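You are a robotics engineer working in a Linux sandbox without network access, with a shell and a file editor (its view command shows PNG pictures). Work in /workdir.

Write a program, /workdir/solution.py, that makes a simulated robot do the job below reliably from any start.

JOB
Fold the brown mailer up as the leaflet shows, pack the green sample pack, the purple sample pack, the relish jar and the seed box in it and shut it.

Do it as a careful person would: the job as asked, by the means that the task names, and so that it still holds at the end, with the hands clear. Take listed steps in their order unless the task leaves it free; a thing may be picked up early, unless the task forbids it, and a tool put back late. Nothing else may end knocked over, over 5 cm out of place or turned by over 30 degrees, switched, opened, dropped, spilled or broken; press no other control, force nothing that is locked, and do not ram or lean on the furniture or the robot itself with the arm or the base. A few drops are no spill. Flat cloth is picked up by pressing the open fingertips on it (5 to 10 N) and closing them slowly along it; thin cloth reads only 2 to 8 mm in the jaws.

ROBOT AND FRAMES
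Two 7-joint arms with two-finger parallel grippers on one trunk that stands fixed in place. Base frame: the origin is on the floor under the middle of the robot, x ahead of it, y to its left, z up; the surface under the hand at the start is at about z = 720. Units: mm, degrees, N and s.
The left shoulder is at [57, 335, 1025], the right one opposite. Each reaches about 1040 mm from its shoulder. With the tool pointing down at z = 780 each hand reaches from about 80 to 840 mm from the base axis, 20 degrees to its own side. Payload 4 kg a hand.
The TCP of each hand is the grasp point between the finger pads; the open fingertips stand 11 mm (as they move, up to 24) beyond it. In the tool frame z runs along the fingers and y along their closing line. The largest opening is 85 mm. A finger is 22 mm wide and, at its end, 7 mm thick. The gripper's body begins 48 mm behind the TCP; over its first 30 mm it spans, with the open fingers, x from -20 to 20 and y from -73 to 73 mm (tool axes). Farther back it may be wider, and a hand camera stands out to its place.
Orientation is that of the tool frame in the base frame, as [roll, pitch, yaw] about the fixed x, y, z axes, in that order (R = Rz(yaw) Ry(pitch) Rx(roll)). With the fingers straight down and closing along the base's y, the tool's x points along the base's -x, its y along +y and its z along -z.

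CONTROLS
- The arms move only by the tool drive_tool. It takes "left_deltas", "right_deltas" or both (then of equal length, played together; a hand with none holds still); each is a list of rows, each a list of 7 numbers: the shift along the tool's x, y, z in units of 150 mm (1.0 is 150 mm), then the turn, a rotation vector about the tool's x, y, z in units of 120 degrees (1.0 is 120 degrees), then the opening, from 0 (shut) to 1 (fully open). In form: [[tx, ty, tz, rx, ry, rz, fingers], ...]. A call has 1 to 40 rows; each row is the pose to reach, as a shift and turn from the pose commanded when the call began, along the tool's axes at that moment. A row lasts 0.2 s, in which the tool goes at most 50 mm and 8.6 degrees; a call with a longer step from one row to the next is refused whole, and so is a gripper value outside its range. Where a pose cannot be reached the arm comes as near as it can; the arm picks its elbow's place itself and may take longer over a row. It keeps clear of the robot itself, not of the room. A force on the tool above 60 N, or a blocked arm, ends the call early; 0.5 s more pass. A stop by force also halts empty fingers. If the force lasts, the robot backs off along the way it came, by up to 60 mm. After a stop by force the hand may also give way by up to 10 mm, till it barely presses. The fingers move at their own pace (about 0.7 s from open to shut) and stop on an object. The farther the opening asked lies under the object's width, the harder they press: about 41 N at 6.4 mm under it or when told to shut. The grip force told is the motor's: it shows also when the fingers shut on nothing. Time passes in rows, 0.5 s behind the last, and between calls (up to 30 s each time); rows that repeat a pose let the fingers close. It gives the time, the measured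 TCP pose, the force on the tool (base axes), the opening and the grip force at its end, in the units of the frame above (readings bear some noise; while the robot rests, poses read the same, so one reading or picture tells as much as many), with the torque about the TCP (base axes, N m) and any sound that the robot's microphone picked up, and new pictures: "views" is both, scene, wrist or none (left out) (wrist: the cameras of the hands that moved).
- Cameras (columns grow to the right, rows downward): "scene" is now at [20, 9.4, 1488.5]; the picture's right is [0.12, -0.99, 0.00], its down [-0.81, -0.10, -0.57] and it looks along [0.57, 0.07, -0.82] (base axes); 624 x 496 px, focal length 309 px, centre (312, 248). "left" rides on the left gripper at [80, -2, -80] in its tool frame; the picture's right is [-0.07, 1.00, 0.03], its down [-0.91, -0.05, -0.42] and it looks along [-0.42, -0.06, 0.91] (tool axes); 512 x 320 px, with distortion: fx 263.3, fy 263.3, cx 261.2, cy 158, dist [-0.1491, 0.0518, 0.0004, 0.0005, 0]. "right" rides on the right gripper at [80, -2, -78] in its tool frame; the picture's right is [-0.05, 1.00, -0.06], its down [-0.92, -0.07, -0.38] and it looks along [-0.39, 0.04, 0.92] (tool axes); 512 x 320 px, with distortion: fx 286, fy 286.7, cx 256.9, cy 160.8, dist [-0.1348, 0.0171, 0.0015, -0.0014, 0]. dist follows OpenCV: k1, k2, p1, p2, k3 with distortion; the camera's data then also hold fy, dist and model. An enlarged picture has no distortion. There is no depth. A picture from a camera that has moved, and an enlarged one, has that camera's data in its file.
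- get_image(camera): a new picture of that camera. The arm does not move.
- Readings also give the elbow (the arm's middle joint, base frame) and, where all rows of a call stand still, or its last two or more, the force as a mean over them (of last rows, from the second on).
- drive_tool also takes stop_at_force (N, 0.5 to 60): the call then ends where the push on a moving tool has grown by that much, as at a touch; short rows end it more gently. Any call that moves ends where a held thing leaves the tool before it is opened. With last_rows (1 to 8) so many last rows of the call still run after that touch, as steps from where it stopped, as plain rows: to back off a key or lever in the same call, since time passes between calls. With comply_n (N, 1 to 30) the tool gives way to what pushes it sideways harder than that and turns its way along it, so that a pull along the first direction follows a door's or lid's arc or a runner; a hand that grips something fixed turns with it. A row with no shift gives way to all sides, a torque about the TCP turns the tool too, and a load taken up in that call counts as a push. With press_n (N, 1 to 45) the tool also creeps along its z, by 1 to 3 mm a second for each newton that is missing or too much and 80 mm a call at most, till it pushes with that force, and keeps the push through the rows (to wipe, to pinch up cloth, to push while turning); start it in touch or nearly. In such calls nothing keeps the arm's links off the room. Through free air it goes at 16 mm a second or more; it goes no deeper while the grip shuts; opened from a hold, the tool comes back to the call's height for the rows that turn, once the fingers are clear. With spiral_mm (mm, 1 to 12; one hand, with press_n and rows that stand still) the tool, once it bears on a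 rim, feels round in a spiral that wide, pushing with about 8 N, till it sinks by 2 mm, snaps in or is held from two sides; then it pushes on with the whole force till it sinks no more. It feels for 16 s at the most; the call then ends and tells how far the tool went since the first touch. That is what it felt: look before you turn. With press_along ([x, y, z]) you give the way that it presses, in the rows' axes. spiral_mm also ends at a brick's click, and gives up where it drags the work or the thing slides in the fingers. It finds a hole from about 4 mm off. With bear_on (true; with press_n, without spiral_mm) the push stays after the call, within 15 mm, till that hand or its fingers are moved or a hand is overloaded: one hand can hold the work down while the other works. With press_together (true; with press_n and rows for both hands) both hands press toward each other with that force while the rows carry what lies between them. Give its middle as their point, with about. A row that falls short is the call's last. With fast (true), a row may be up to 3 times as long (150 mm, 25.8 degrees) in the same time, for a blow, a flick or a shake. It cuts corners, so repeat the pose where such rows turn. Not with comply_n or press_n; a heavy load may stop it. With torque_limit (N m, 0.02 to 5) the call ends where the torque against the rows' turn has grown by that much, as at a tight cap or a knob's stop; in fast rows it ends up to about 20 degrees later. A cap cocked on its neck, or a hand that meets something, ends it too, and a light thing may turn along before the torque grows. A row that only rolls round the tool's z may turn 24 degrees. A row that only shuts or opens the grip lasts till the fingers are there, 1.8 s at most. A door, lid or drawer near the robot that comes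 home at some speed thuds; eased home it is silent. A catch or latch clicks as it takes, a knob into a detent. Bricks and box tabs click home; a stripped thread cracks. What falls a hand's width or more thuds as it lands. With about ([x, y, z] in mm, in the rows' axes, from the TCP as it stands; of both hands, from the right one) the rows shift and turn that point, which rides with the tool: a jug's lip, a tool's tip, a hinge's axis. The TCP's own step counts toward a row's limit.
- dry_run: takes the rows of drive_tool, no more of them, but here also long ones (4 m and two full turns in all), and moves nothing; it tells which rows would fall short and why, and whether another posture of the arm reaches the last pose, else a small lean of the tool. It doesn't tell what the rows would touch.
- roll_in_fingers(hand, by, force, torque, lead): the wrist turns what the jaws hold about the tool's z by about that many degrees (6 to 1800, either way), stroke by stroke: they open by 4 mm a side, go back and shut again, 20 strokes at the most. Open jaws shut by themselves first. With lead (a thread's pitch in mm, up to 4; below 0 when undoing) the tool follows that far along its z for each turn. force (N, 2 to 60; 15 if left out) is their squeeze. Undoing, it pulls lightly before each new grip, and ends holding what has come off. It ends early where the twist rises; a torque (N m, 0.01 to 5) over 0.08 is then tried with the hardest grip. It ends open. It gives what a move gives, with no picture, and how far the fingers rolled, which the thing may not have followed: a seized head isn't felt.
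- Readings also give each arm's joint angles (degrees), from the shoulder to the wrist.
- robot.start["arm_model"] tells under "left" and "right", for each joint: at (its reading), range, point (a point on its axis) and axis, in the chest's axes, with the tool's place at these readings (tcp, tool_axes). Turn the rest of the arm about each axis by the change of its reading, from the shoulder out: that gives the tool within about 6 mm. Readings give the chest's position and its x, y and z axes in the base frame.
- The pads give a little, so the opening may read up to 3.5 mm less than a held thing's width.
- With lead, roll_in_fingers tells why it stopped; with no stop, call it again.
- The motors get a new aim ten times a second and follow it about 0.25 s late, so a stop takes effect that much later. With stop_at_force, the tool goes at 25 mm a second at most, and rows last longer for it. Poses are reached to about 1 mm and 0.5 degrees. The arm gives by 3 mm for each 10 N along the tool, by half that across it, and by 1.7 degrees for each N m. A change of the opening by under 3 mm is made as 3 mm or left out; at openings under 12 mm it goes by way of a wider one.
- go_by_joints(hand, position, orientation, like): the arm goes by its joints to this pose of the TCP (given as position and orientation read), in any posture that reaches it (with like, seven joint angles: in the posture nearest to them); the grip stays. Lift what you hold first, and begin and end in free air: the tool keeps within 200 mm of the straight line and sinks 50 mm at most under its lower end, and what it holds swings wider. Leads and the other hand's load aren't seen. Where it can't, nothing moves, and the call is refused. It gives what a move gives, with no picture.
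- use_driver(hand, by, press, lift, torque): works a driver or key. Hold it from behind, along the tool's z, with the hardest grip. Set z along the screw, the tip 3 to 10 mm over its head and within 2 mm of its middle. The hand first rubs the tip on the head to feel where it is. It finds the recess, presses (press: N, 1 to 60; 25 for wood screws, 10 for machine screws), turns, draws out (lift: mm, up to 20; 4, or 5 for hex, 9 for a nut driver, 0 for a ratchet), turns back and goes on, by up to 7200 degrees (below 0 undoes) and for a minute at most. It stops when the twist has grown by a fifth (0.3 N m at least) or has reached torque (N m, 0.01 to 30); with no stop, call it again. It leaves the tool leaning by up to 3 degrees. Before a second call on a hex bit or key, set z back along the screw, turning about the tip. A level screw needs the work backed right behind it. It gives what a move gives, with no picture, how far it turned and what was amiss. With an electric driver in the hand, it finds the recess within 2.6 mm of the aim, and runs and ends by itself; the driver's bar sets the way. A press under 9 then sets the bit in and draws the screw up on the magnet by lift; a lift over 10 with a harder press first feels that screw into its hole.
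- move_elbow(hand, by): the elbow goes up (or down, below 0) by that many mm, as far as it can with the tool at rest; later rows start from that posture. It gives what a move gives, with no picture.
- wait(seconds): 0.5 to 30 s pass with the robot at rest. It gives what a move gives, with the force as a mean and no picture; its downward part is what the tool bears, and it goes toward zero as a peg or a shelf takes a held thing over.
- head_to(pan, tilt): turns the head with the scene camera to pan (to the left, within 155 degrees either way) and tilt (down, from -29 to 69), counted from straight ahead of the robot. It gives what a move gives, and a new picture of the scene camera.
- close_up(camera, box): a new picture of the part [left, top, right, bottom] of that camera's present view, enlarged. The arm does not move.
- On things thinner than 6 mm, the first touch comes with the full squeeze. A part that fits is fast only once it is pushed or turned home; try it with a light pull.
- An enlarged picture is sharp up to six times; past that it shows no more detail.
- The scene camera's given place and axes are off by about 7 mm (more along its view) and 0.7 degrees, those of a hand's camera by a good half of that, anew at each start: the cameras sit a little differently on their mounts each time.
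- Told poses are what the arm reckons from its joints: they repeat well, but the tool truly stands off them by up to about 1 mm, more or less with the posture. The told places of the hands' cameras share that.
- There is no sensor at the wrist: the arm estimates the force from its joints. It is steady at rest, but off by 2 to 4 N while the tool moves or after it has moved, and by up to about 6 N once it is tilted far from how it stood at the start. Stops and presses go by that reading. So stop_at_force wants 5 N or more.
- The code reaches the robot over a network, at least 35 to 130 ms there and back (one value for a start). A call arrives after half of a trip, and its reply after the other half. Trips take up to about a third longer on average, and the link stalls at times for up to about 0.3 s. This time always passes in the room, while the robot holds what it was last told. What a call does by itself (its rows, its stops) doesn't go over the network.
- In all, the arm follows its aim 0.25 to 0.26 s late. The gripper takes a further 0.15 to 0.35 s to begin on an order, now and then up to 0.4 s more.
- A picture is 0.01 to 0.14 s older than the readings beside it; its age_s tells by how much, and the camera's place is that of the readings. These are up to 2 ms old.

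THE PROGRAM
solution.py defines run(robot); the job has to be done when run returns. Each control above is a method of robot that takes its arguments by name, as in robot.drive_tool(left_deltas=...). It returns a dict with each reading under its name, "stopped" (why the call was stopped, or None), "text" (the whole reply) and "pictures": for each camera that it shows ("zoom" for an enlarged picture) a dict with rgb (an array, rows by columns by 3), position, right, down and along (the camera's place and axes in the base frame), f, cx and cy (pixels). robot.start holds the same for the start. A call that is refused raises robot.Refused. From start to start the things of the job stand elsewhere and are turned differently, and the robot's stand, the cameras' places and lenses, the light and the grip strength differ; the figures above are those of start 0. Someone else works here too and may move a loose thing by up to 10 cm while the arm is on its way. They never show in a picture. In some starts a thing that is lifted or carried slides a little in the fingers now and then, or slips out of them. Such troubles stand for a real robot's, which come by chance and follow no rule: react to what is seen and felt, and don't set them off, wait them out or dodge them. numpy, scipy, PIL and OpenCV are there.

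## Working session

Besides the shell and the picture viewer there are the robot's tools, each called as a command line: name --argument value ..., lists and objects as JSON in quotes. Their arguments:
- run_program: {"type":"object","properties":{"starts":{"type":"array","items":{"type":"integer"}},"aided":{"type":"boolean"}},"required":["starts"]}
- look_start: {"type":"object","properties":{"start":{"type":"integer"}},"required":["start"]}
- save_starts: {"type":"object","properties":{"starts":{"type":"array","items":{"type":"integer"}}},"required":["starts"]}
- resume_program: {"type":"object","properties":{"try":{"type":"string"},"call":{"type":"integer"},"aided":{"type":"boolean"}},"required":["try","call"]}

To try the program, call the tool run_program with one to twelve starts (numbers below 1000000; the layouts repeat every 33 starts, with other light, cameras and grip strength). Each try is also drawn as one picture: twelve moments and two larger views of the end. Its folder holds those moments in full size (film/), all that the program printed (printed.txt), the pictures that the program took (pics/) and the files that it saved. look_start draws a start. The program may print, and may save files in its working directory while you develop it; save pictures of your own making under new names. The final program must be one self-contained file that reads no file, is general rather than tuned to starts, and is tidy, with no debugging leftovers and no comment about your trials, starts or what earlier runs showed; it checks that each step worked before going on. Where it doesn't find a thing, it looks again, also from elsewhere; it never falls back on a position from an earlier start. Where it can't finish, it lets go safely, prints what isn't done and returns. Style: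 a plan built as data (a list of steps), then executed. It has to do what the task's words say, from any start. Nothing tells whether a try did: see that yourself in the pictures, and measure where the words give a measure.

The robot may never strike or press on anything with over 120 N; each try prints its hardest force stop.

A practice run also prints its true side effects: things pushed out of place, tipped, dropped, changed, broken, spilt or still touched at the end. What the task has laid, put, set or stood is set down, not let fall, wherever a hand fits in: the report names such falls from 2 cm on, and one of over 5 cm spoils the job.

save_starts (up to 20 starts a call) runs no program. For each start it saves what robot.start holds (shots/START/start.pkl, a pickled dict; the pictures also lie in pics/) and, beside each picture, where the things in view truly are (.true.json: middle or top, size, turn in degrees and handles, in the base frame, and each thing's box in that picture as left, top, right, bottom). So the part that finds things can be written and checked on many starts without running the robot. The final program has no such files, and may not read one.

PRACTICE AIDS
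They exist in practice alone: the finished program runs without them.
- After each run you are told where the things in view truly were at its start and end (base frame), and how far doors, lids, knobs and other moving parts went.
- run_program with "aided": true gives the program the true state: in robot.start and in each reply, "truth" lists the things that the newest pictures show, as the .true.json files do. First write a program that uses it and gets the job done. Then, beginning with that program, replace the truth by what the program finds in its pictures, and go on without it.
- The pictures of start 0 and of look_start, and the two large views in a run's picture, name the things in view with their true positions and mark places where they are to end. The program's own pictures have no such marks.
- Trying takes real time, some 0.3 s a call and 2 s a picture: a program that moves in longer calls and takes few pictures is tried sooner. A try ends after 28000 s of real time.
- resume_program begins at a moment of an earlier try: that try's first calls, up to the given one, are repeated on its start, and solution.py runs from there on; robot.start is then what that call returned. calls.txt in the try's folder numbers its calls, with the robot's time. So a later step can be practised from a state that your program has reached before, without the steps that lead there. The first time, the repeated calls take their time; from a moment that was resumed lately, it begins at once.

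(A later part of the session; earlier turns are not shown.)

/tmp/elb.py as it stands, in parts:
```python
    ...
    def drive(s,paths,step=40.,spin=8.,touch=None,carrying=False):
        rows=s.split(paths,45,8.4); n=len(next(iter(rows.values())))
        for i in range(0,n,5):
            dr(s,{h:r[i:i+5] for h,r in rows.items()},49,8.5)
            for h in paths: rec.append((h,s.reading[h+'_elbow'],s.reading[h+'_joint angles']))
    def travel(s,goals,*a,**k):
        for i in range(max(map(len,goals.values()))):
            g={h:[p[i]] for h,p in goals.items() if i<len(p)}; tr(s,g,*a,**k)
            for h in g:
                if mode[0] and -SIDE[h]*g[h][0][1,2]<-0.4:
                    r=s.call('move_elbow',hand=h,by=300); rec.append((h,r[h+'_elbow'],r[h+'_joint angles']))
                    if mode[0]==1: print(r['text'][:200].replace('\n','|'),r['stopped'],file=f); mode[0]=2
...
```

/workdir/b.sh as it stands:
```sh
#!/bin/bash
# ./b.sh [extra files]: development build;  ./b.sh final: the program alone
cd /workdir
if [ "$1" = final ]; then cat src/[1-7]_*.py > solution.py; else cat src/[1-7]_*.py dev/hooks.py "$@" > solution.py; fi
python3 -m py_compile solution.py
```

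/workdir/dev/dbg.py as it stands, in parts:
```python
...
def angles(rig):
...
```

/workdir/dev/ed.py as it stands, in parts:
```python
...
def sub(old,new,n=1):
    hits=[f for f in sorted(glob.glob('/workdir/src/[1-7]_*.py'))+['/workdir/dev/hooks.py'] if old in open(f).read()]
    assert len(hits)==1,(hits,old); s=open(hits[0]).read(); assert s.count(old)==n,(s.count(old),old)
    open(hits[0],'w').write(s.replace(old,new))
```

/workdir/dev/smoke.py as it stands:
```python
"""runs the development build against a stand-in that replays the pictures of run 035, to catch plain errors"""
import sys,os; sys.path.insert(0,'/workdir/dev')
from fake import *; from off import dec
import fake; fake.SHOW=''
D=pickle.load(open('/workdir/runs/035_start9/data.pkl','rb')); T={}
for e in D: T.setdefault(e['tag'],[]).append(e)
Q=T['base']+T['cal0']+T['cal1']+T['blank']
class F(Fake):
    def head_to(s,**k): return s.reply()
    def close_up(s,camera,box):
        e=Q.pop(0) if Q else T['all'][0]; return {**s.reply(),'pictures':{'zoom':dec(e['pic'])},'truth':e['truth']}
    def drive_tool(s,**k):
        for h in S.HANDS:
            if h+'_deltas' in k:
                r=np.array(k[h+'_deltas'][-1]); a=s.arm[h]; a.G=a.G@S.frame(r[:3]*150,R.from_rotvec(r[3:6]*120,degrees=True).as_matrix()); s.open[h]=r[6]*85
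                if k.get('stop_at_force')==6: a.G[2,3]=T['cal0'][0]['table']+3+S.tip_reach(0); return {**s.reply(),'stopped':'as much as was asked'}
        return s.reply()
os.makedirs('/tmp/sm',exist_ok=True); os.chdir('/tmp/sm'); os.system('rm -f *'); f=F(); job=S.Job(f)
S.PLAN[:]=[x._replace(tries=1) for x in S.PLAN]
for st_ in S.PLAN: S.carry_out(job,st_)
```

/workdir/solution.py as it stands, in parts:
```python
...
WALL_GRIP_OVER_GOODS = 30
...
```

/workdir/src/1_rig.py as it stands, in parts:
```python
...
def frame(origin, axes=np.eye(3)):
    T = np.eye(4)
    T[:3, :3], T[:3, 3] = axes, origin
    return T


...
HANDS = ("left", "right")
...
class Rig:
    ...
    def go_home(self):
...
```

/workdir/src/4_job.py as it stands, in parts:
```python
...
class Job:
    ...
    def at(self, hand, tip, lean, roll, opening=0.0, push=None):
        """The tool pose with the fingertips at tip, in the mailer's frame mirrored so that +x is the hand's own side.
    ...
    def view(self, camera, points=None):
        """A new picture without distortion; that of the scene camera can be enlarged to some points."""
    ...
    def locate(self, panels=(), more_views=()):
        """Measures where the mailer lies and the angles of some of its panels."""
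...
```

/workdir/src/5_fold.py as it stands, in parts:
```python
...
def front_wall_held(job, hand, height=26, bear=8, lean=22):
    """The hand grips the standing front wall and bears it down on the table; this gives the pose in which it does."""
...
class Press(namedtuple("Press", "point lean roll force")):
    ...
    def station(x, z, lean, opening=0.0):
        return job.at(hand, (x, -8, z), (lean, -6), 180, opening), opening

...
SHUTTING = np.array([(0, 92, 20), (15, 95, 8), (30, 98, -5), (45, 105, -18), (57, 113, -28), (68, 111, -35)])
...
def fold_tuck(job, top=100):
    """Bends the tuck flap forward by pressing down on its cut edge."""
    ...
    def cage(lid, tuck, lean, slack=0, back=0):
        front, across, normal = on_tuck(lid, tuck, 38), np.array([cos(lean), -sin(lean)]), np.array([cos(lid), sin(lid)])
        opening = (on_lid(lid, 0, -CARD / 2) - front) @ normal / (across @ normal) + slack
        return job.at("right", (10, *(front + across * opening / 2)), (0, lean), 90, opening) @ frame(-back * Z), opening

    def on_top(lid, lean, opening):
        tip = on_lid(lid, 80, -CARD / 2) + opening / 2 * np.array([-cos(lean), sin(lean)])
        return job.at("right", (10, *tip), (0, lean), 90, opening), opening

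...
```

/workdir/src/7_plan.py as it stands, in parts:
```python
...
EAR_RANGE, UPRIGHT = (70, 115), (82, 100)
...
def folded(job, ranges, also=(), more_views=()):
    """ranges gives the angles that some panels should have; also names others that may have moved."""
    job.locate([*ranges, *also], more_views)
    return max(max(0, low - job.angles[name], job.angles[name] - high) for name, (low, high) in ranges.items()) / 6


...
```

```bash
cd /workdir && cat dev/ed.py && cat > /tmp/e.py <<'EOF'
import sys; sys.path.insert(0,'/workdir/dev')
from ed import sub
sub('''    if folded(job, {"lid": (60, 95)}, ["tuck flap"]):
        return math.inf
    job.rig.travel({"right": [job.at("right", (150, 40, 120), (45, 0), 180)]}, 0)
    from_the_side = job.view("right")
    job.rig.go_home()
    return folded(job, {"lid": (84, 95)}, ["tuck flap"], [from_the_side])
''','''    from_the_side = []
    amiss = folded(job, {"lid": (LID_LOW, 95)}) and math.inf
    if not amiss:
        job.rig.travel({"right": [job.at("right", (150, 40, 120), (45, 0), 180)]}, 0)
        from_the_side.append(job.view("right"))
        job.rig.go_home()
        amiss = folded(job, {"lid": (86, 95)}, more_views=from_the_side)
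    if amiss:
        job.locate(["tuck flap", "lid"], from_the_side)
    return amiss
''')
sub('''    free = ["tuck flap"] if angles["tuck flap"] else []
    if angles["back wall"] > 20:
        boxed = any(angles[f"{hand} outer wall"] >= 80 for hand in HANDS)
        free = ["lid" if boxed else "back wall", "tuck flap"] + [f"{hand} lid wing" for hand in HANDS]
''','''    free = []
    if angles["back wall"] <= 20:
        free = ["tuck flap"] if angles["tuck flap"] else []
    elif angles["lid"] < LID_LOW:
        boxed = any(angles[f"{hand} outer wall"] >= 80 for hand in HANDS)
        free = ["lid" if boxed else "back wall", "tuck flap"] + [f"{hand} lid wing" for hand in HANDS]
''')
sub('''MIDDLE = np.array([0, 45.0, 0])
''','''MIDDLE = np.array([0, 45.0, 0])
LID_LOW = 30  # From this angle on, the scene camera sees the lid against the box alone.
''')
sub('''    lean = np.interp(now, SHUTTING[:, 0], SHUTTING[:, 2])
    with front_wall_held(job, "left", WALL_GRIP_OVER_GOODS) if now < 12 else contextlib.nullcontext():
        if now < 12:
            fold_tuck(job)
        rig.travel({"right": [cage(now, 45, lean - 10, 12, back)[0] for back in (45, 25)]}, 40)
        rig.drive({"right": [cage(now, 50, lean - 8, 10), cage(now, 70, lean - 4, 5), cage(now, 92, lean)]}, 4, 3)
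    rig.travel({"left": backing}, 0)
    rig.drive({"right": [cage(*station) for station in SHUTTING if station[0] > min(now, 60)]}, 5, 3)
''','''    if now < 12:
        with front_wall_held(job, "left", WALL_GRIP_OVER_GOODS):
            fold_tuck(job)
            catch_tuck()
    elif now < TUCK_ENTERED:
        catch_tuck()
    else:
        rig.travel({"right": [frame(70 * Z) @ on_top(65, -15, 46)[0], on_top(65, -15, 46)[0]]}, 46)
    rig.travel({"left": backing}, 0)
    if now < TUCK_ENTERED:
        rig.drive({"right": [cage(*station) for station in SHUTTING if station[0] > min(now, 60)]}, 5, 3)
''')
sub('''    backing = [job.at(''','''    def catch_tuck():
        lean = np.interp(now, SHUTTING[:, 0], SHUTTING[:, 2])
        rig.travel({"right": [cage(now, 45, lean - 10, 12, back)[0] for back in (45, 25)]}, 40)
        rig.drive({"right": [cage(now, 50, lean - 8, 10), cage(now, 70, lean - 4, 5), cage(now, 92, lean)]}, 4, 3)

    backing = [job.at(''')
sub('''(68, 111, -35)])
''','''(68, 111, -35)])
TUCK_ENTERED = 74
''')
sub('''    job.angles.update({"lid": 90.0, "tuck flap": 90.0})
''','''    job.angles.update(dict.fromkeys(("lid", "tuck flap", "left lid wing", "right lid wing"), 90.0))
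''')
sub("EAR_RANGE, UPRIGHT = (70, 115), (82, 100)","EAR_RANGE, UPRIGHT = (70, 120), (82, 100)")
sub('lid wing": (88, 115)','lid wing": (88, 120)')
EOF
python3 /tmp/e.py && ./b.sh && python3 dev/smoke.py 2>&1 | tail -3
```

```text
import glob
def sub(old,new,n=1):
    hits=[f for f in sorted(glob.glob('/workdir/src/[1-7]_*.py'))+['/workdir/dev/hooks.py'] if old in open(f).read()]
    assert len(hits)==1,(hits,old); s=open(hits[0]).read(); assert s.count(old)==n,(s.count(old),old)
    open(hits[0],'w').write(s.replace(old,new))
After trying to fold the left wing of the lid: the mailer's shape is not the expected one
After trying to fold the right wing of the lid: the mailer's shape is not the expected one
After trying to tuck the flap in and shut the lid: the mailer is not in sight
```

run_program --starts '[9,27,26,24,19,1,4,5,6,8]' --aided true

```text
start 9: the program ran to its end; ended at 920 s after 455 calls; force stops 0; side effects: none; picture: runs/043_start9/film.png
truly, at the start (base frame, mm): brown mailer middle [639.0, 253.0, 714.0], turned -156.0 degrees; sample pack middle [844.0, -130.0, 730.0], turned 79.0 degrees; brown mailer inside top [640.0, 250.0, 715.0], turned -156.0 degrees; sample pack middle [550.0, 449.0, 730.0], turned 108.0 degrees; relish jar middle [682.0, 469.0, 730.0], turned -56.0 degrees; seed box middle [592.0, -143.0, 722.0], turned 93.0 degrees; brown mailer front wall middle [604.0, 331.0, 714.0], turned to 0.0 degrees (shut 90.0, open 0.0); brown mailer left front ear middle [714.0, 379.0, 714.0], turned to -0.0 degrees (shut 90.0, open 0.0); brown mailer right front ear middle [495.0, 281.0, 714.0], turned to -0.0 degrees (shut 90.0, open 0.0); brown mailer right lid wing middle [609.0, 54.0, 714.0], turned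 to 0.0 degrees (shut 90.0, open 0.0); brown mailer right back ear middle [563.0, 128.0, 714.0], turned to 0.0 degrees (shut 90.0, open 0.0); spray bottle middle [375.0, 588.0, 847.0], turned -146.0 degrees; brown mailer right inner wall middle [464.0, 175.0, 714.0], turned to 0.0 degrees (shut 90.0, open 0.0); brown mailer left outer wall middle [755.0, 305.0, 714.0], turned to -0.0 degrees (shut 90.0, open 0.0); brown mailer right wall top middle [493.0, 188.0, 714.0], turned to 0.0 degrees (shut 90.0, open 0.0); brown mailer left wall top middle [785.0, 318.0, 714.0], turned to 0.0 degrees (shut 90.0, open 0.0)
truly, at the end (base frame, mm): brown mailer middle [510.0, -8.0, 714.0], turned -91.0 degrees; sample pack middle [527.0, -65.0, 733.0], turned -92.0 degrees; relish jar middle [541.0, -9.0, 733.0], turned 120.0 degrees; spray bottle middle [375.0, 588.0, 847.0], turned -146.0 degrees; brown mailer right wall top middle [509.0, -103.0, 772.0], turned to 92.8 degrees (shut 90.0, open 0.0); brown mailer left wall top middle [512.0, 87.0, 772.0], turned to 92.6 degrees (shut 90.0, open 0.0); brown mailer right front ear middle [477.0, -103.0, 742.0], turned to 89.5 degrees (shut 90.0, open 0.0); brown mailer right outer wall middle [509.0, -107.0, 743.0], turned to 89.5 degrees (shut 90.0, open 0.0); brown mailer right inner wall middle [509.0, -99.0, 743.0], turned to 86.5 degrees (shut 90.0, open 0.0); brown mailer right lid wing middle [509.0, -92.0, 749.0], turned to 99.3 degrees (shut 90.0, open 0.0); brown mailer left front ear middle [480.0, 88.0, 742.0], turned to 89.5 degrees (shut 90.0, open 0.0); brown mailer left outer wall middle [512.0, 90.0, 743.0], turned to 89.5 degrees (shut 90.0, open 0.0); brown mailer right back ear middle [540.0, -104.0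, 741.0], turned to 89.5 degrees (shut 90.0, open 0.0); brown mailer left lid wing middle [512.0, 76.0, 748.0], turned to 97.7 degrees (shut 90.0, open 0.0); brown mailer left inner wall middle [512.0, 83.0, 743.0], turned to 86.6 degrees (shut 90.0, open 0.0); brown mailer left back ear middle [543.0, 86.0, 741.0], turned to 89.5 degrees (shut 90.0, open 0.0)
truly, parts that move: brown mailer front wall turns from 90 (shut) to 0 (open) degrees: 0 at the start, 0 to 157.2 on the way, 89.4 at the end; brown mailer left front ear turns from 90 (shut) to 0 (open) degrees: -0 at the start, -66.1 to 171.9 on the way, 89.5 at the end; brown mailer right front ear turns from 90 (shut) to 0 (open) degrees: -0 at the start, -66.1 to 172 on the way, 89.5 at the end; brown mailer right lid wing turns from 90 (shut) to 0 (open) degrees: 0 at the start, -0.3 to 168.5 on the way, 99.3 at the end; brown mailer right back ear turns from 90 (shut) to 0 (open) degrees: 0 at the start, -42.9 to 156.9 on the way, 89.5 at the end; brown mailer right inner wall turns from 90 (shut) to 0 (open) degrees: 0 at the start, 0 to 110.1 on the way, 86.5 at the end; brown mailer left outer wall turns from 90 (shut) to 0 (open) degrees: -0 at the start, -0.1 to 91 on the way, 89.5 at the end; brown mailer right wall top turns from 90 (shut) to 0 (open) degrees: 0 at the start, 0 to 98.7 on the way, 92.8 at the end
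Trying to pack the green sample pack: stopped in row 2 (right hand): the held thing left the tool; the commanded pose is now the measured one
Trying to pack the green sample pack: stopped in row 5 (right hand): the held thing left the tool; the commanded pose is now the measured one
Trying to pack the green sample pack: stopped in row 2 (right hand): the held thing left the tool; the commanded pose is now the measured one
The mailer is folded, packed and shut.

start 27: the program ran to its end; ended at 838 s after 405 calls; force stops 0; side effects: none; picture: runs/043_start27/film.png
truly, at the start (base frame, mm): brown mailer middle [600.0, -143.0, 727.0], turned 65.0 degrees; sample pack middle [474.0, 261.0, 743.0], turned 117.0 degrees; brown mailer inside top [597.0, -141.0, 729.0], turned 65.0 degrees; sample pack middle [629.0, 258.0, 743.0], turned -108.0 degrees; relish jar middle [685.0, -300.0, 744.0], turned -110.0 degrees; seed box middle [771.0, -264.0, 736.0], turned -179.0 degrees; brown mailer left back ear middle [473.0, -215.0, 727.0], turned to 0.0 degrees (shut 90.0, open 0.0); brown mailer left wall top middle [532.0, -287.0, 727.0], turned to 0.0 degrees (shut 90.0, open 0.0); brown mailer left outer wall middle [546.0, -258.0, 727.0], turned to -0.0 degrees (shut 90.0, open 0.0); brown mailer left inner wall middle [518.0, -316.0, 727.0], turned to 0.0 degrees (shut 90.0, open 0.0); brown mailer left lid wing middle [400.0, -168.0, 727.0], turned to 0.0 degrees (shut 90.0, open 0.0); brown mailer left front ear middle [625.0, -287.0, 727.0], turned to -0.0 degrees (shut 90.0, open 0.0); brown mailer back wall middle [523.0, -106.0, 727.0], turned to -0.0 degrees (shut 90.0, open 0.0); brown mailer lid middle [447.0, -70.0, 727.0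], turned to -0.0 degrees (shut 90.0, open 0.0); brown mailer front wall middle [677.0, -180.0, 727.0], turned to 0.0 degrees (shut 90.0, open 0.0); brown mailer right lid wing middle [493.0, 28.0, 727.0], turned to 0.0 degrees (shut 90.0, open 0.0)
truly, at the end (base frame, mm): brown mailer middle [488.0, -71.0, 727.0], turned -89.0 degrees; sample pack middle [504.0, -12.0, 746.0], turned 92.0 degrees; brown mailer inside top [492.0, -71.0, 729.0], turned -89.0 degrees; sample pack middle [505.0, -131.0, 746.0], turned 90.0 degrees; relish jar middle [518.0, -71.0, 747.0], turned 44.0 degrees; seed box middle [461.0, -73.0, 739.0], turned -179.0 degrees; brown mailer right wall top middle [490.0, -166.0, 785.0], turned to 92.8 degrees (shut 90.0, open 0.0); brown mailer right front ear middle [458.0, -166.0, 755.0], turned to 89.5 degrees (shut 90.0, open 0.0); brown mailer right outer wall middle [490.0, -169.0, 757.0], turned to 89.5 degrees (shut 90.0, open 0.0); brown mailer right lid wing middle [490.0, -155.0, 762.0], turned to 97.1 degrees (shut 90.0, open 0.0); brown mailer right inner wall middle [490.0, -162.0, 757.0], turned to 86.5 degrees (shut 90.0, open 0.0); brown mailer right back ear middle [521.0, -165.0, 755.0], turned to 89.5 degrees (shut 90.0, open 0.0); keeper bar middle [453.0, 510.0, 731.0], turned 38.0 degrees; brown mailer lid middle [489.0, -71.0, 783.0], turned to 91.4 degrees (shut 90.0, open 0.0); brown mailer front wall middle [432.0, -72.0, 756.0], turned to 89.3 degrees (shut 90.0, open 0.0); brown mailer tuck flap middle [435.0, -72.0, 755.0], turned to 88.1 degrees (shut 90.0, open 0.0)
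truly, parts that move: brown mailer left back ear turns from 90 (shut) to 0 (open) degrees: 0 at the start, -32.4 to 156 on the way, 89.5 at the end; brown mailer left wall top turns from 90 (shut) to 0 (open) degrees: 0 at the start, 0 to 95.8 on the way, 92.7 at the end; brown mailer left outer wall turns from 90 (shut) to 0 (open) degrees: -0 at the start, -0.1 to 91 on the way, 89.5 at the end; brown mailer left inner wall turns from 90 (shut) to 0 (open) degrees: 0 at the start, 0 to 104.6 on the way, 86.6 at the end; brown mailer left lid wing turns from 90 (shut) to 0 (open) degrees: 0 at the start, -0.6 to 166.5 on the way, 97.8 at the end; brown mailer left front ear turns from 90 (shut) to 0 (open) degrees: -0 at the start, -59.4 to 172 on the way, 89.5 at the end; brown mailer back wall turns from 90 (shut) to 0 (open) degrees: -0 at the start, -0 to 149.8 on the way, 91 at the end; brown mailer lid turns from 90 (shut) to 0 (open) degrees: -0 at the start, -4.5 to 91.4 on the way, 91.4 at the end
The mailer is folded, packed and shut.

start 26: the program ran to its end; ended at 809 s after 394 calls; force stops 0; side effects: none; picture: runs/043_start26/film.png
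truly, at the start (base frame, mm): brown mailer middle [595.0, 157.0, 716.0], turned -161.0 degrees; sample pack middle [871.0, 301.0, 730.0], turned -180.0 degrees; brown mailer inside top [596.0, 153.0, 718.0], turned -161.0 degrees; sample pack middle [884.0, -80.0, 730.0], turned 4.0 degrees; relish jar middle [758.0, 460.0, 731.0], turned 142.0 degrees; seed box middle [732.0, -208.0, 723.0], turned -7.0 degrees; brown mailer front wall middle [567.0, 237.0, 716.0], turned to 0.0 degrees (shut 90.0, open 0.0); brown mailer right front ear middle [454.0, 197.0, 716.0], turned to -0.0 degrees (shut 90.0, open 0.0); brown mailer right lid wing middle [548.0, -40.0, 716.0], turned to 0.0 degrees (shut 90.0, open 0.0); brown mailer right outer wall middle [474.0, 115.0, 716.0], turned to -0.0 degrees (shut 90.0, open 0.0); brown mailer left front ear middle [681.0, 275.0, 716.0], turned to -0.0 degrees (shut 90.0, open 0.0); brown mailer right wall top middle [444.0, 105.0, 716.0], turned to 0.0 degrees (shut 90.0, open 0.0); brown mailer tuck flap middle [676.0, -80.0, 716.0], turned to -0.0 degrees (shut 90.0, open 0.0); brown mailer right inner wall middle [414.0, 94.0, 716.0], turned to 0.0 degrees (shut 90.0, open 0.0); brown mailer right back ear middle [509.0, 38.0, 716.0], turned to 0.0 degrees (shut 90.0, open 0.0); brown mailer lid middle [650.0, -4.0, 716.0], turned to -0.0 degrees (shut 90.0, open 0.0)
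truly, at the end (base frame, mm): brown mailer middle [519.0, -19.0, 716.0], turned -89.0 degrees; sample pack middle [535.0, 40.0, 733.0], turned -89.0 degrees; brown mailer inside top [523.0, -19.0, 718.0], turned -89.0 degrees; sample pack middle [536.0, -77.0, 733.0], turned 90.0 degrees; relish jar middle [549.0, -18.0, 734.0], turned 82.0 degrees; seed box middle [494.0, -19.0, 726.0], turned 1.0 degrees; brown mailer right wall top middle [520.0, -114.0, 774.0], turned to 92.8 degrees (shut 90.0, open 0.0); brown mailer right front ear middle [488.0, -115.0, 744.0], turned to 89.5 degrees (shut 90.0, open 0.0); brown mailer right outer wall middle [520.0, -118.0, 746.0], turned to 89.5 degrees (shut 90.0, open 0.0); brown mailer left wall top middle [517.0, 76.0, 774.0], turned to 92.6 degrees (shut 90.0, open 0.0); brown mailer right lid wing middle [521.0, -102.0, 751.0], turned to 99.7 degrees (shut 90.0, open 0.0); brown mailer right inner wall middle [520.0, -110.0, 746.0], turned to 86.5 degrees (shut 90.0, open 0.0); brown mailer right back ear middle [551.0, -114.0, 744.0], turned to 89.5 degrees (shut 90.0, open 0.0); brown mailer left front ear middle [485.0, 76.0, 744.0], turned to 89.5 degrees (shut 90.0, open 0.0); brown mailer left outer wall middle [517.0, 79.0, 746.0], turned to 89.5 degrees (shut 90.0, open 0.0); brown mailer left inner wall middle [517.0, 72.0, 746.0], turned to 86.7 degrees (shut 90.0, open 0.0)
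truly, parts that move: brown mailer front wall turns from 90 (shut) to 0 (open) degrees: 0 at the start, 0 to 157.8 on the way, 89.2 at the end; brown mailer right front ear turns from 90 (shut) to 0 (open) degrees: -0 at the start, -67.2 to 172 on the way, 89.5 at the end; brown mailer right lid wing turns from 90 (shut) to 0 (open) degrees: 0 at the start, -0.5 to 169.1 on the way, 99.7 at the end; brown mailer right outer wall turns from 90 (shut) to 0 (open) degrees: -0 at the start, -0.1 to 90.8 on the way, 89.5 at the end; brown mailer left front ear turns from 90 (shut) to 0 (open) degrees: -0 at the start, -68.3 to 172 on the way, 89.5 at the end; brown mailer right wall top turns from 90 (shut) to 0 (open) degrees: 0 at the start, 0 to 98.6 on the way, 92.8 at the end; brown mailer tuck flap turns from 90 (shut) to 0 (open) degrees: -0 at the start, -0 to 105.7 on the way, 88.4 at the end; brown mailer right inner wall turns from 90 (shut) to 0 (open) degrees: 0 at the start, 0 to 110.5 on the way, 86.5 at the end
The mailer is folded, packed and shut.

start 24: the program ran to its end; ended at 839 s after 418 calls; force stops 0; side effects: none; picture: runs/043_start24/film.png
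truly, at the start (base frame, mm): brown mailer middle [656.0, 51.0, 728.0], turned 107.0 degrees; sample pack middle [597.0, -203.0, 744.0], turned -105.0 degrees; brown mailer inside top [652.0, 50.0, 730.0], turned 107.0 degrees; sample pack middle [767.0, 290.0, 744.0], turned -81.0 degrees; relish jar middle [875.0, 67.0, 743.0], turned 25.0 degrees; seed box middle [892.0, -77.0, 736.0], turned 165.0 degrees; brown mailer left lid wing middle [526.0, -103.0, 728.0], turned to 0.0 degrees (shut 90.0, open 0.0); brown mailer tuck flap middle [418.0, -23.0, 728.0], turned to -0.0 degrees (shut 90.0, open 0.0); brown mailer right inner wall middle [599.0, 234.0, 728.0], turned to 0.0 degrees (shut 90.0, open 0.0); brown mailer right back ear middle [540.0, 141.0, 728.0], turned to 0.0 degrees (shut 90.0, open 0.0); brown mailer lid middle [494.0, 1.0, 728.0], turned to -0.0 degrees (shut 90.0, open 0.0); brown mailer right wall top middle [608.0, 204.0, 728.0], turned to 0.0 degrees (shut 90.0, open 0.0); brown mailer right lid wing middle [461.0, 104.0, 728.0], turned to 0.0 degrees (shut 90.0, open 0.0); brown mailer right outer wall middle [618.0, 173.0, 728.0], turned to -0.0 degrees (shut 90.0, open 0.0); brown mailer left back ear middle [611.0, -88.0, 728.0], turned to 0.0 degrees (shut 90.0, open 0.0); brown mailer back wall middle [574.0, 26.0, 728.0], turned to -0.0 degrees (shut 90.0, open 0.0)
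truly, at the end (base frame, mm): brown mailer middle [505.0, -20.0, 728.0], turned -91.0 degrees; sample pack middle [527.0, 37.0, 747.0], turned 89.0 degrees; brown mailer inside top [509.0, -20.0, 730.0], turned -91.0 degrees; sample pack middle [520.0, -79.0, 747.0], turned -91.0 degrees; relish jar middle [537.0, -22.0, 746.0], turned -10.0 degrees; seed box middle [480.0, -20.0, 739.0], turned -2.0 degrees; brown mailer right wall top middle [503.0, -115.0, 786.0], turned to 92.8 degrees (shut 90.0, open 0.0); brown mailer right front ear middle [471.0, -115.0, 756.0], turned to 89.5 degrees (shut 90.0, open 0.0); brown mailer right outer wall middle [503.0, -119.0, 757.0], turned to 89.5 degrees (shut 90.0, open 0.0); brown mailer right lid wing middle [504.0, -104.0, 763.0], turned to 99.2 degrees (shut 90.0, open 0.0); brown mailer right inner wall middle [503.0, -112.0, 757.0], turned to 86.5 degrees (shut 90.0, open 0.0); brown mailer left wall top middle [508.0, 75.0, 786.0], turned to 92.7 degrees (shut 90.0, open 0.0); brown mailer right back ear middle [534.0, -116.0, 755.0], turned to 89.5 degrees (shut 90.0, open 0.0); brown mailer left front ear middle [476.0, 76.0, 756.0], turned to 89.5 degrees (shut 90.0, open 0.0); brown mailer left outer wall middle [508.0, 78.0, 757.0], turned to 89.5 degrees (shut 90.0, open 0.0); brown mailer left inner wall middle [508.0, 71.0, 757.0], turned to 86.6 degrees (shut 90.0, open 0.0)
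truly, parts that move: brown mailer left lid wing turns from 90 (shut) to 0 (open) degrees: 0 at the start, -0.5 to 166.8 on the way, 97.8 at the end; brown mailer tuck flap turns from 90 (shut) to 0 (open) degrees: -0 at the start, -0 to 103 on the way, 88.1 at the end; brown mailer right inner wall turns from 90 (shut) to 0 (open) degrees: 0 at the start, 0 to 107.1 on the way, 86.5 at the end; brown mailer right back ear turns from 90 (shut) to 0 (open) degrees: 0 at the start, -34.1 to 153.9 on the way, 89.5 at the end; brown mailer lid turns from 90 (shut) to 0 (open) degrees: -0 at the start, -3.8 to 91.4 on the way, 91.4 at the end; brown mailer right wall top turns from 90 (shut) to 0 (open) degrees: 0 at the start, 0 to 98.7 on the way, 92.8 at the end; brown mailer right lid wing turns from 90 (shut) to 0 (open) degrees: 0 at the start, -0.7 to 167.3 on the way, 99.2 at the end; brown mailer right outer wall turns from 90 (shut) to 0 (open) degrees: -0 at the start, -0.1 to 90.7 on the way, 89.5 at the end
The mailer is folded, packed and shut.

start 19: the program ran to its end; ended at 850 s after 429 calls; force stops 0; side effects: purple pack broken; picture: runs/043_start19/film.png
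truly, at the start (base frame, mm): brown mailer middle [643.0, -26.0, 718.0], turned 61.0 degrees; sample pack middle [597.0, -409.0, 734.0], turned -5.0 degrees; brown mailer inside top [640.0, -24.0, 720.0], turned 61.0 degrees; sample pack middle [619.0, 294.0, 734.0], turned 75.0 degrees; relish jar middle [900.0, 223.0, 733.0], turned 147.0 degrees; seed box middle [784.0, -176.0, 725.0], turned -68.0 degrees; brown mailer tuck flap middle [426.0, 96.0, 718.0], turned to -0.0 degrees (shut 90.0, open 0.0); brown mailer left inner wall middle [550.0, -193.0, 718.0], turned to 0.0 degrees (shut 90.0, open 0.0); brown mailer lid middle [496.0, 57.0, 718.0], turned to -0.0 degrees (shut 90.0, open 0.0); brown mailer right lid wing middle [548.0, 152.0, 718.0], turned to 0.0 degrees (shut 90.0, open 0.0); brown mailer left wall top middle [565.0, -165.0, 718.0], turned to 0.0 degrees (shut 90.0, open 0.0); brown mailer left outer wall middle [581.0, -137.0, 718.0], turned to -0.0 degrees (shut 90.0, open 0.0); brown mailer left back ear middle [511.0, -89.0, 718.0], turned to 0.0 degrees (shut 90.0, open 0.0); brown mailer left lid wing middle [442.0, -37.0, 718.0], turned to 0.0 degrees (shut 90.0, open 0.0); brown mailer back wall middle [569.0, 16.0, 718.0], turned to -0.0 degrees (shut 90.0, open 0.0); brown mailer right back ear middle [629.0, 120.0, 718.0], turned to 0.0 degrees (shut 90.0, open 0.0)
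truly, at the end (base frame, mm): brown mailer middle [491.0, -73.0, 718.0], turned -92.0 degrees; sample pack middle [511.0, -16.0, 737.0], turned 87.0 degrees; brown mailer inside top [495.0, -73.0, 720.0], turned -92.0 degrees; sample pack middle [509.0, -131.0, 737.0], turned -92.0 degrees; relish jar middle [521.0, -74.0, 736.0], turned 85.0 degrees; seed box middle [463.0, -72.0, 728.0], turned -2.0 degrees; brown mailer right wall top middle [488.0, -169.0, 776.0], turned to 92.9 degrees (shut 90.0, open 0.0); brown mailer right front ear middle [456.0, -167.0, 746.0], turned to 89.5 degrees (shut 90.0, open 0.0); brown mailer right outer wall middle [488.0, -172.0, 747.0], turned to 89.5 degrees (shut 90.0, open 0.0); brown mailer right lid wing middle [489.0, -157.0, 753.0], turned to 99.2 degrees (shut 90.0, open 0.0); brown mailer right inner wall middle [488.0, -165.0, 747.0], turned to 86.4 degrees (shut 90.0, open 0.0); brown mailer right back ear middle [519.0, -169.0, 745.0], turned to 89.5 degrees (shut 90.0, open 0.0); brown mailer lid middle [492.0, -73.0, 774.0], turned to 91.3 degrees (shut 90.0, open 0.0); keeper bar middle [474.0, 524.0, 721.0], turned -18.0 degrees; brown mailer front wall middle [434.0, -71.0, 747.0], turned to 89.3 degrees (shut 90.0, open 0.0); brown mailer tuck flap middle [437.0, -71.0, 746.0], turned to 88.2 degrees (shut 90.0, open 0.0)
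truly, parts that move: brown mailer tuck flap turns from 90 (shut) to 0 (open) degrees: -0 at the start, -0 to 106.1 on the way, 88.2 at the end; brown mailer left inner wall turns from 90 (shut) to 0 (open) degrees: 0 at the start, 0 to 109.7 on the way, 86.6 at the end; brown mailer lid turns from 90 (shut) to 0 (open) degrees: -0 at the start, -4.1 to 91.3 on the way, 91.3 at the end; brown mailer right lid wing turns from 90 (shut) to 0 (open) degrees: 0 at the start, -0.4 to 167.8 on the way, 99.2 at the end; brown mailer left wall top turns from 90 (shut) to 0 (open) degrees: 0 at the start, 0 to 94.5 on the way, 92.7 at the end; brown mailer left outer wall turns from 90 (shut) to 0 (open) degrees: -0 at the start, -0.1 to 90.9 on the way, 89.5 at the end; brown mailer left back ear turns from 90 (shut) to 0 (open) degrees: 0 at the start, -39.7 to 155.8 on the way, 89.5 at the end; brown mailer left lid wing turns from 90 (shut) to 0 (open) degrees: 0 at the start, -0.7 to 166.7 on the way, 97.6 at the end
Trying to pack the purple sample pack: stopped in row 2 (left hand): the held thing left the tool; the commanded pose is now the measured one
Trying to pack the relish jar: the fingers found no relish jar
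The mailer is folded, packed and shut.

start 1: the program ran to its end; ended at 245 s after 123 calls; force stops 0; side effects: none; picture: runs/043_start1/film.png
truly, at the start (base frame, mm): brown mailer middle [629.0, -22.0, 713.0], turned 69.0 degrees; sample pack middle [577.0, 424.0, 729.0], turned -66.0 degrees; brown mailer inside top [625.0, -21.0, 715.0], turned 69.0 degrees; sample pack middle [472.0, -258.0, 729.0], turned 12.0 degrees; relish jar middle [720.0, 327.0, 729.0], turned 43.0 degrees; seed box middle [849.0, -246.0, 720.0], turned 132.0 degrees; brown mailer left inner wall middle [559.0, -201.0, 713.0], turned to 0.0 degrees (shut 90.0, open 0.0); brown mailer left wall top middle [571.0, -171.0, 713.0], turned to 0.0 degrees (shut 90.0, open 0.0); brown mailer left back ear middle [507.0, -103.0, 713.0], turned to 0.0 degrees (shut 90.0, open 0.0); brown mailer left outer wall middle [582.0, -141.0, 713.0], turned to -0.0 degrees (shut 90.0, open 0.0); brown mailer left lid wing middle [431.0, -61.0, 713.0], turned to 0.0 degrees (shut 90.0, open 0.0); brown mailer left front ear middle [664.0, -164.0, 713.0], turned to -0.0 degrees (shut 90.0, open 0.0); brown mailer right lid wing middle [509.0, 141.0, 713.0], turned to 0.0 degrees (shut 90.0, open 0.0); brown mailer back wall middle [549.0, 9.0, 713.0], turned to -0.0 degrees (shut 90.0, open 0.0); brown mailer right back ear middle [594.0, 120.0, 713.0], turned to 0.0 degrees (shut 90.0, open 0.0); brown mailer lid middle [471.0, 39.0, 713.0], turned to -0.0 degrees (shut 90.0, open 0.0)
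truly, at the end (base frame, mm): brown mailer middle [426.0, 31.0, 713.0], turned -90.0 degrees; sample pack middle [577.0, 424.0, 729.0], turned -66.0 degrees; brown mailer inside top [430.0, 31.0, 715.0], turned -90.0 degrees; sample pack middle [680.0, -310.0, 729.0], turned -7.0 degrees; relish jar middle [720.0, 327.0, 729.0], turned 43.0 degrees; seed box middle [765.0, -325.0, 720.0], turned 150.0 degrees; brown mailer left inner wall middle [425.0, 222.0, 713.0], turned to 0.0 degrees (shut 90.0, open 0.0); brown mailer left front ear middle [356.0, 147.0, 741.0], turned to -31.0 degrees (shut 90.0, open 0.0); brown mailer left wall top middle [425.0, 190.0, 713.0], turned to 0.0 degrees (shut 90.0, open 0.0); spray bottle middle [524.0, 598.0, 847.0], turned 10.0 degrees; brown mailer right inner wall middle [426.0, -161.0, 713.0], turned to -0.0 degrees (shut 90.0, open 0.0); brown mailer left outer wall middle [425.0, 158.0, 713.0], turned to 0.0 degrees (shut 90.0, open 0.0); brown mailer right wall top middle [426.0, -129.0, 713.0], turned to -0.0 degrees (shut 90.0, open 0.0); brown mailer right front ear middle [356.0, -86.0, 741.0], turned to -31.0 degrees (shut 90.0, open 0.0); brown mailer left back ear middle [510.0, 150.0, 713.0], turned to 0.1 degrees (shut 90.0, open 0.0); brown mailer right outer wall middle [426.0, -97.0, 713.0], turned to 0.1 degrees (shut 90.0, open 0.0)
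truly, parts that move: brown mailer left inner wall turns from 90 (shut) to 0 (open) degrees: 0 at the start, 0 to 0 on the way, 0 at the end; brown mailer left wall top turns from 90 (shut) to 0 (open) degrees: 0 at the start, 0 to 0 on the way, 0 at the end; brown mailer left back ear turns from 90 (shut) to 0 (open) degrees: 0 at the start, 0 to 0.1 on the way, 0.1 at the end; brown mailer left outer wall turns from 90 (shut) to 0 (open) degrees: -0 at the start, -0 to 0.4 on the way, 0 at the end; brown mailer left lid wing turns from 90 (shut) to 0 (open) degrees: 0 at the start, 0 to 0 on the way, 0 at the end; brown mailer left front ear turns from 90 (shut) to 0 (open) degrees: -0 at the start, -58.6 to 0.1 on the way, -31 at the end; brown mailer right lid wing turns from 90 (shut) to 0 (open) degrees: 0 at the start, 0 to 0.1 on the way, 0.1 at the end; brown mailer back wall turns from 90 (shut) to 0 (open) degrees: -0 at the start, -0 to -0 on the way, 0 at the end
Trying to clear the purple sample pack out of the way: stopped in row 14 (right hand): the held thing left the tool; the commanded pose is now the measured one
Trying to crease the tuck flap: a pose was out of reach
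Trying to crease the tuck flap: a pose was out of reach
Trying to crease the tuck flap: a pose was out of reach
Not done: crease the tuck flap; raise the back wall; slide the mailer back; fold the left ears in; fold the right ears in; raise the left side wall; raise the right side wall; roll the left inner wall in; roll the right inner wall in; pack the green sample pack; pack the purple sample pack; pack the relish jar; pack the seed box; fold the left wing of the lid; fold the right wing of the lid; tuck the flap in and shut the lid.

start 4: the program ran to its end; ended at 825 s after 389 calls; force stops 0; side effects: none; picture: runs/043_start4/film.png
truly, at the start (base frame, mm): brown mailer middle [622.0, 49.0, 729.0], turned 118.0 degrees; sample pack middle [484.0, 325.0, 744.0], turned -60.0 degrees; brown mailer inside top [619.0, 48.0, 730.0], turned 118.0 degrees; sample pack middle [729.0, 298.0, 744.0], turned 118.0 degrees; relish jar middle [699.0, -300.0, 745.0], turned -76.0 degrees; seed box middle [859.0, -265.0, 736.0], turned -13.0 degrees; brown mailer right inner wall middle [533.0, 219.0, 729.0], turned to 0.0 degrees (shut 90.0, open 0.0); brown mailer right wall top middle [547.0, 191.0, 729.0], turned to 0.0 degrees (shut 90.0, open 0.0); brown mailer right front ear middle [641.0, 195.0, 729.0], turned to -0.0 degrees (shut 90.0, open 0.0); brown mailer right outer wall middle [563.0, 162.0, 729.0], turned to -0.0 degrees (shut 90.0, open 0.0); brown mailer right back ear middle [492.0, 116.0, 729.0], turned to 0.0 degrees (shut 90.0, open 0.0); brown mailer left lid wing middle [522.0, -126.0, 729.0], turned to 0.0 degrees (shut 90.0, open 0.0); brown mailer front wall middle [698.0, 89.0, 729.0], turned to 0.0 degrees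 (shut 90.0, open 0.0); short comb middle [728.0, 494.0, 790.0], turned 81.0 degrees; brown mailer right lid wing middle [421.0, 65.0, 729.0], turned to 0.0 degrees (shut 90.0, open 0.0); brown mailer left back ear middle [604.0, -96.0, 729.0], turned to 0.0 degrees (shut 90.0, open 0.0)
truly, at the end (base frame, mm): brown mailer middle [493.0, -32.0, 729.0], turned -91.0 degrees; sample pack middle [510.0, 26.0, 747.0], turned -91.0 degrees; brown mailer inside top [497.0, -32.0, 730.0], turned -91.0 degrees; sample pack middle [507.0, -93.0, 747.0], turned 88.0 degrees; seed box middle [465.0, -32.0, 739.0], turned 179.0 degrees; brown mailer right wall top middle [491.0, -127.0, 787.0], turned to 92.8 degrees (shut 90.0, open 0.0); brown mailer right front ear middle [459.0, -126.0, 757.0], turned to 89.5 degrees (shut 90.0, open 0.0); brown mailer right outer wall middle [491.0, -131.0, 758.0], turned to 89.5 degrees (shut 90.0, open 0.0); brown mailer right lid wing middle [492.0, -116.0, 763.0], turned to 97.2 degrees (shut 90.0, open 0.0); brown mailer right inner wall middle [491.0, -123.0, 758.0], turned to 86.5 degrees (shut 90.0, open 0.0); brown mailer right back ear middle [522.0, -128.0, 756.0], turned to 89.5 degrees (shut 90.0, open 0.0); brown mailer left wall top middle [496.0, 63.0, 787.0], turned to 92.7 degrees (shut 90.0, open 0.0); brown mailer left front ear middle [464.0, 64.0, 757.0], turned to 89.5 degrees (shut 90.0, open 0.0); brown mailer left outer wall middle [496.0, 66.0, 758.0], turned to 89.5 degrees (shut 90.0, open 0.0); brown mailer lid middle [494.0, -32.0, 785.0], turned to 91.3 degrees (shut 90.0, open 0.0); brown mailer left inner wall middle [495.0, 59.0, 758.0], turned to 86.6 degrees (shut 90.0, open 0.0)
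truly, parts that move: brown mailer right inner wall turns from 90 (shut) to 0 (open) degrees: 0 at the start, 0 to 110.9 on the way, 86.5 at the end; brown mailer right wall top turns from 90 (shut) to 0 (open) degrees: 0 at the start, 0 to 98.2 on the way, 92.8 at the end; brown mailer right front ear turns from 90 (shut) to 0 (open) degrees: -0 at the start, -58.7 to 172 on the way, 89.5 at the end; brown mailer right outer wall turns from 90 (shut) to 0 (open) degrees: -0 at the start, -0.1 to 90.7 on the way, 89.5 at the end; brown mailer right back ear turns from 90 (shut) to 0 (open) degrees: 0 at the start, -34.6 to 152.9 on the way, 89.5 at the end; brown mailer left lid wing turns from 90 (shut) to 0 (open) degrees: 0 at the start, -2 to 164 on the way, 96 at the end; brown mailer front wall turns from 90 (shut) to 0 (open) degrees: 0 at the start, 0 to 154.8 on the way, 89.2 at the end; brown mailer right lid wing turns from 90 (shut) to 0 (open) degrees: 0 at the start, -0.5 to 164.2 on the way, 97.2 at the end
The mailer is folded, packed and shut.

start 5: the program ran to its end; ended at 881 s after 462 calls; force stops 0; side effects: none; picture: runs/043_start5/film.png
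truly, at the start (base frame, mm): brown mailer middle [664.0, 113.0, 716.0], turned 115.0 degrees; sample pack middle [411.0, -166.0, 731.0], turned 42.0 degrees; brown mailer inside top [661.0, 112.0, 717.0], turned 115.0 degrees; sample pack middle [476.0, 320.0, 731.0], turned 131.0 degrees; relish jar middle [661.0, 426.0, 733.0], turned 81.0 degrees; seed box middle [544.0, -177.0, 723.0], turned -3.0 degrees; brown mailer left lid wing middle [557.0, -58.0, 716.0], turned to 0.0 degrees (shut 90.0, open 0.0); brown mailer left back ear middle [640.0, -31.0, 716.0], turned to 0.0 degrees (shut 90.0, open 0.0); brown mailer tuck flap middle [439.0, 6.0, 716.0], turned to -0.0 degrees (shut 90.0, open 0.0); brown mailer lid middle [511.0, 41.0, 716.0], turned to -0.0 degrees (shut 90.0, open 0.0); brown mailer back wall middle [587.0, 77.0, 716.0], turned to -0.0 degrees (shut 90.0, open 0.0); brown mailer left wall top middle [733.0, -31.0, 716.0], turned to 0.0 degrees (shut 90.0, open 0.0); brown mailer left outer wall middle [719.0, -2.0, 716.0], turned to -0.0 degrees (shut 90.0, open 0.0); brown mailer left inner wall middle [747.0, -60.0, 716.0], turned to 0.0 degrees (shut 90.0, open 0.0); brown mailer right back ear middle [537.0, 185.0, 716.0], turned to 0.0 degrees (shut 90.0, open 0.0); brown mailer right inner wall middle [582.0, 286.0, 716.0], turned to 0.0 degrees (shut 90.0, open 0.0)
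truly, at the end (base frame, mm): brown mailer middle [510.0, -41.0, 716.0], turned -92.0 degrees; sample pack middle [530.0, 15.0, 734.0], turned -92.0 degrees; brown mailer inside top [514.0, -41.0, 717.0], turned -92.0 degrees; sample pack middle [525.0, -100.0, 734.0], turned 87.0 degrees; relish jar middle [540.0, -42.0, 736.0], turned 18.0 degrees; seed box middle [484.0, -40.0, 726.0], turned 178.0 degrees; spray bottle middle [331.0, 457.0, 849.0], turned -10.0 degrees; brown mailer right wall top middle [506.0, -136.0, 774.0], turned to 92.7 degrees (shut 90.0, open 0.0); brown mailer right front ear middle [474.0, -135.0, 744.0], turned to 89.5 degrees (shut 90.0, open 0.0); brown mailer right outer wall middle [506.0, -140.0, 745.0], turned to 89.5 degrees (shut 90.0, open 0.0); brown mailer right lid wing middle [507.0, -125.0, 751.0], turned to 97.7 degrees (shut 90.0, open 0.0); brown mailer right inner wall middle [506.0, -132.0, 745.0], turned to 86.5 degrees (shut 90.0, open 0.0); brown mailer right back ear middle [537.0, -137.0, 743.0], turned to 89.5 degrees (shut 90.0, open 0.0); brown mailer left wall top middle [514.0, 54.0, 774.0], turned to 93.7 degrees (shut 90.0, open 0.0); brown mailer lid middle [510.0, -41.0, 772.0], turned to 91.5 degrees (shut 90.0, open 0.0)
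truly, parts that move: brown mailer left lid wing turns from 90 (shut) to 0 (open) degrees: 0 at the start, 0 to 165.4 on the way, 97 at the end; brown mailer left back ear turns from 90 (shut) to 0 (open) degrees: 0 at the start, -69.9 to 0.1 on the way, -69.5 at the end; brown mailer tuck flap turns from 90 (shut) to 0 (open) degrees: -0 at the start, -0 to 104.7 on the way, 88 at the end; brown mailer lid turns from 90 (shut) to 0 (open) degrees: -0 at the start, -3.9 to 91.5 on the way, 91.5 at the end; brown mailer back wall turns from 90 (shut) to 0 (open) degrees: -0 at the start, -0 to 151.9 on the way, 90.8 at the end; brown mailer left wall top turns from 90 (shut) to 0 (open) degrees: 0 at the start, 0 to 95.3 on the way, 93.7 at the end; brown mailer left outer wall turns from 90 (shut) to 0 (open) degrees: -0 at the start, -0.1 to 91.2 on the way, 89.5 at the end; brown mailer left inner wall turns from 90 (shut) to 0 (open) degrees: 0 at the start, 0 to 104.5 on the way, 85.6 at the end
Trying to clear the seed box out of the way: the fingers found no seed box
After trying to roll the left inner wall in: the mailer is not in sight
Trying to pack the purple sample pack: stopped in row 3 (left hand): the held thing left the tool; the commanded pose is now the measured one
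The mailer is folded, packed and shut.

start 6: the program ran to its end; ended at 878 s after 432 calls; force stops 0; side effects: none; picture: runs/043_start6/film.png
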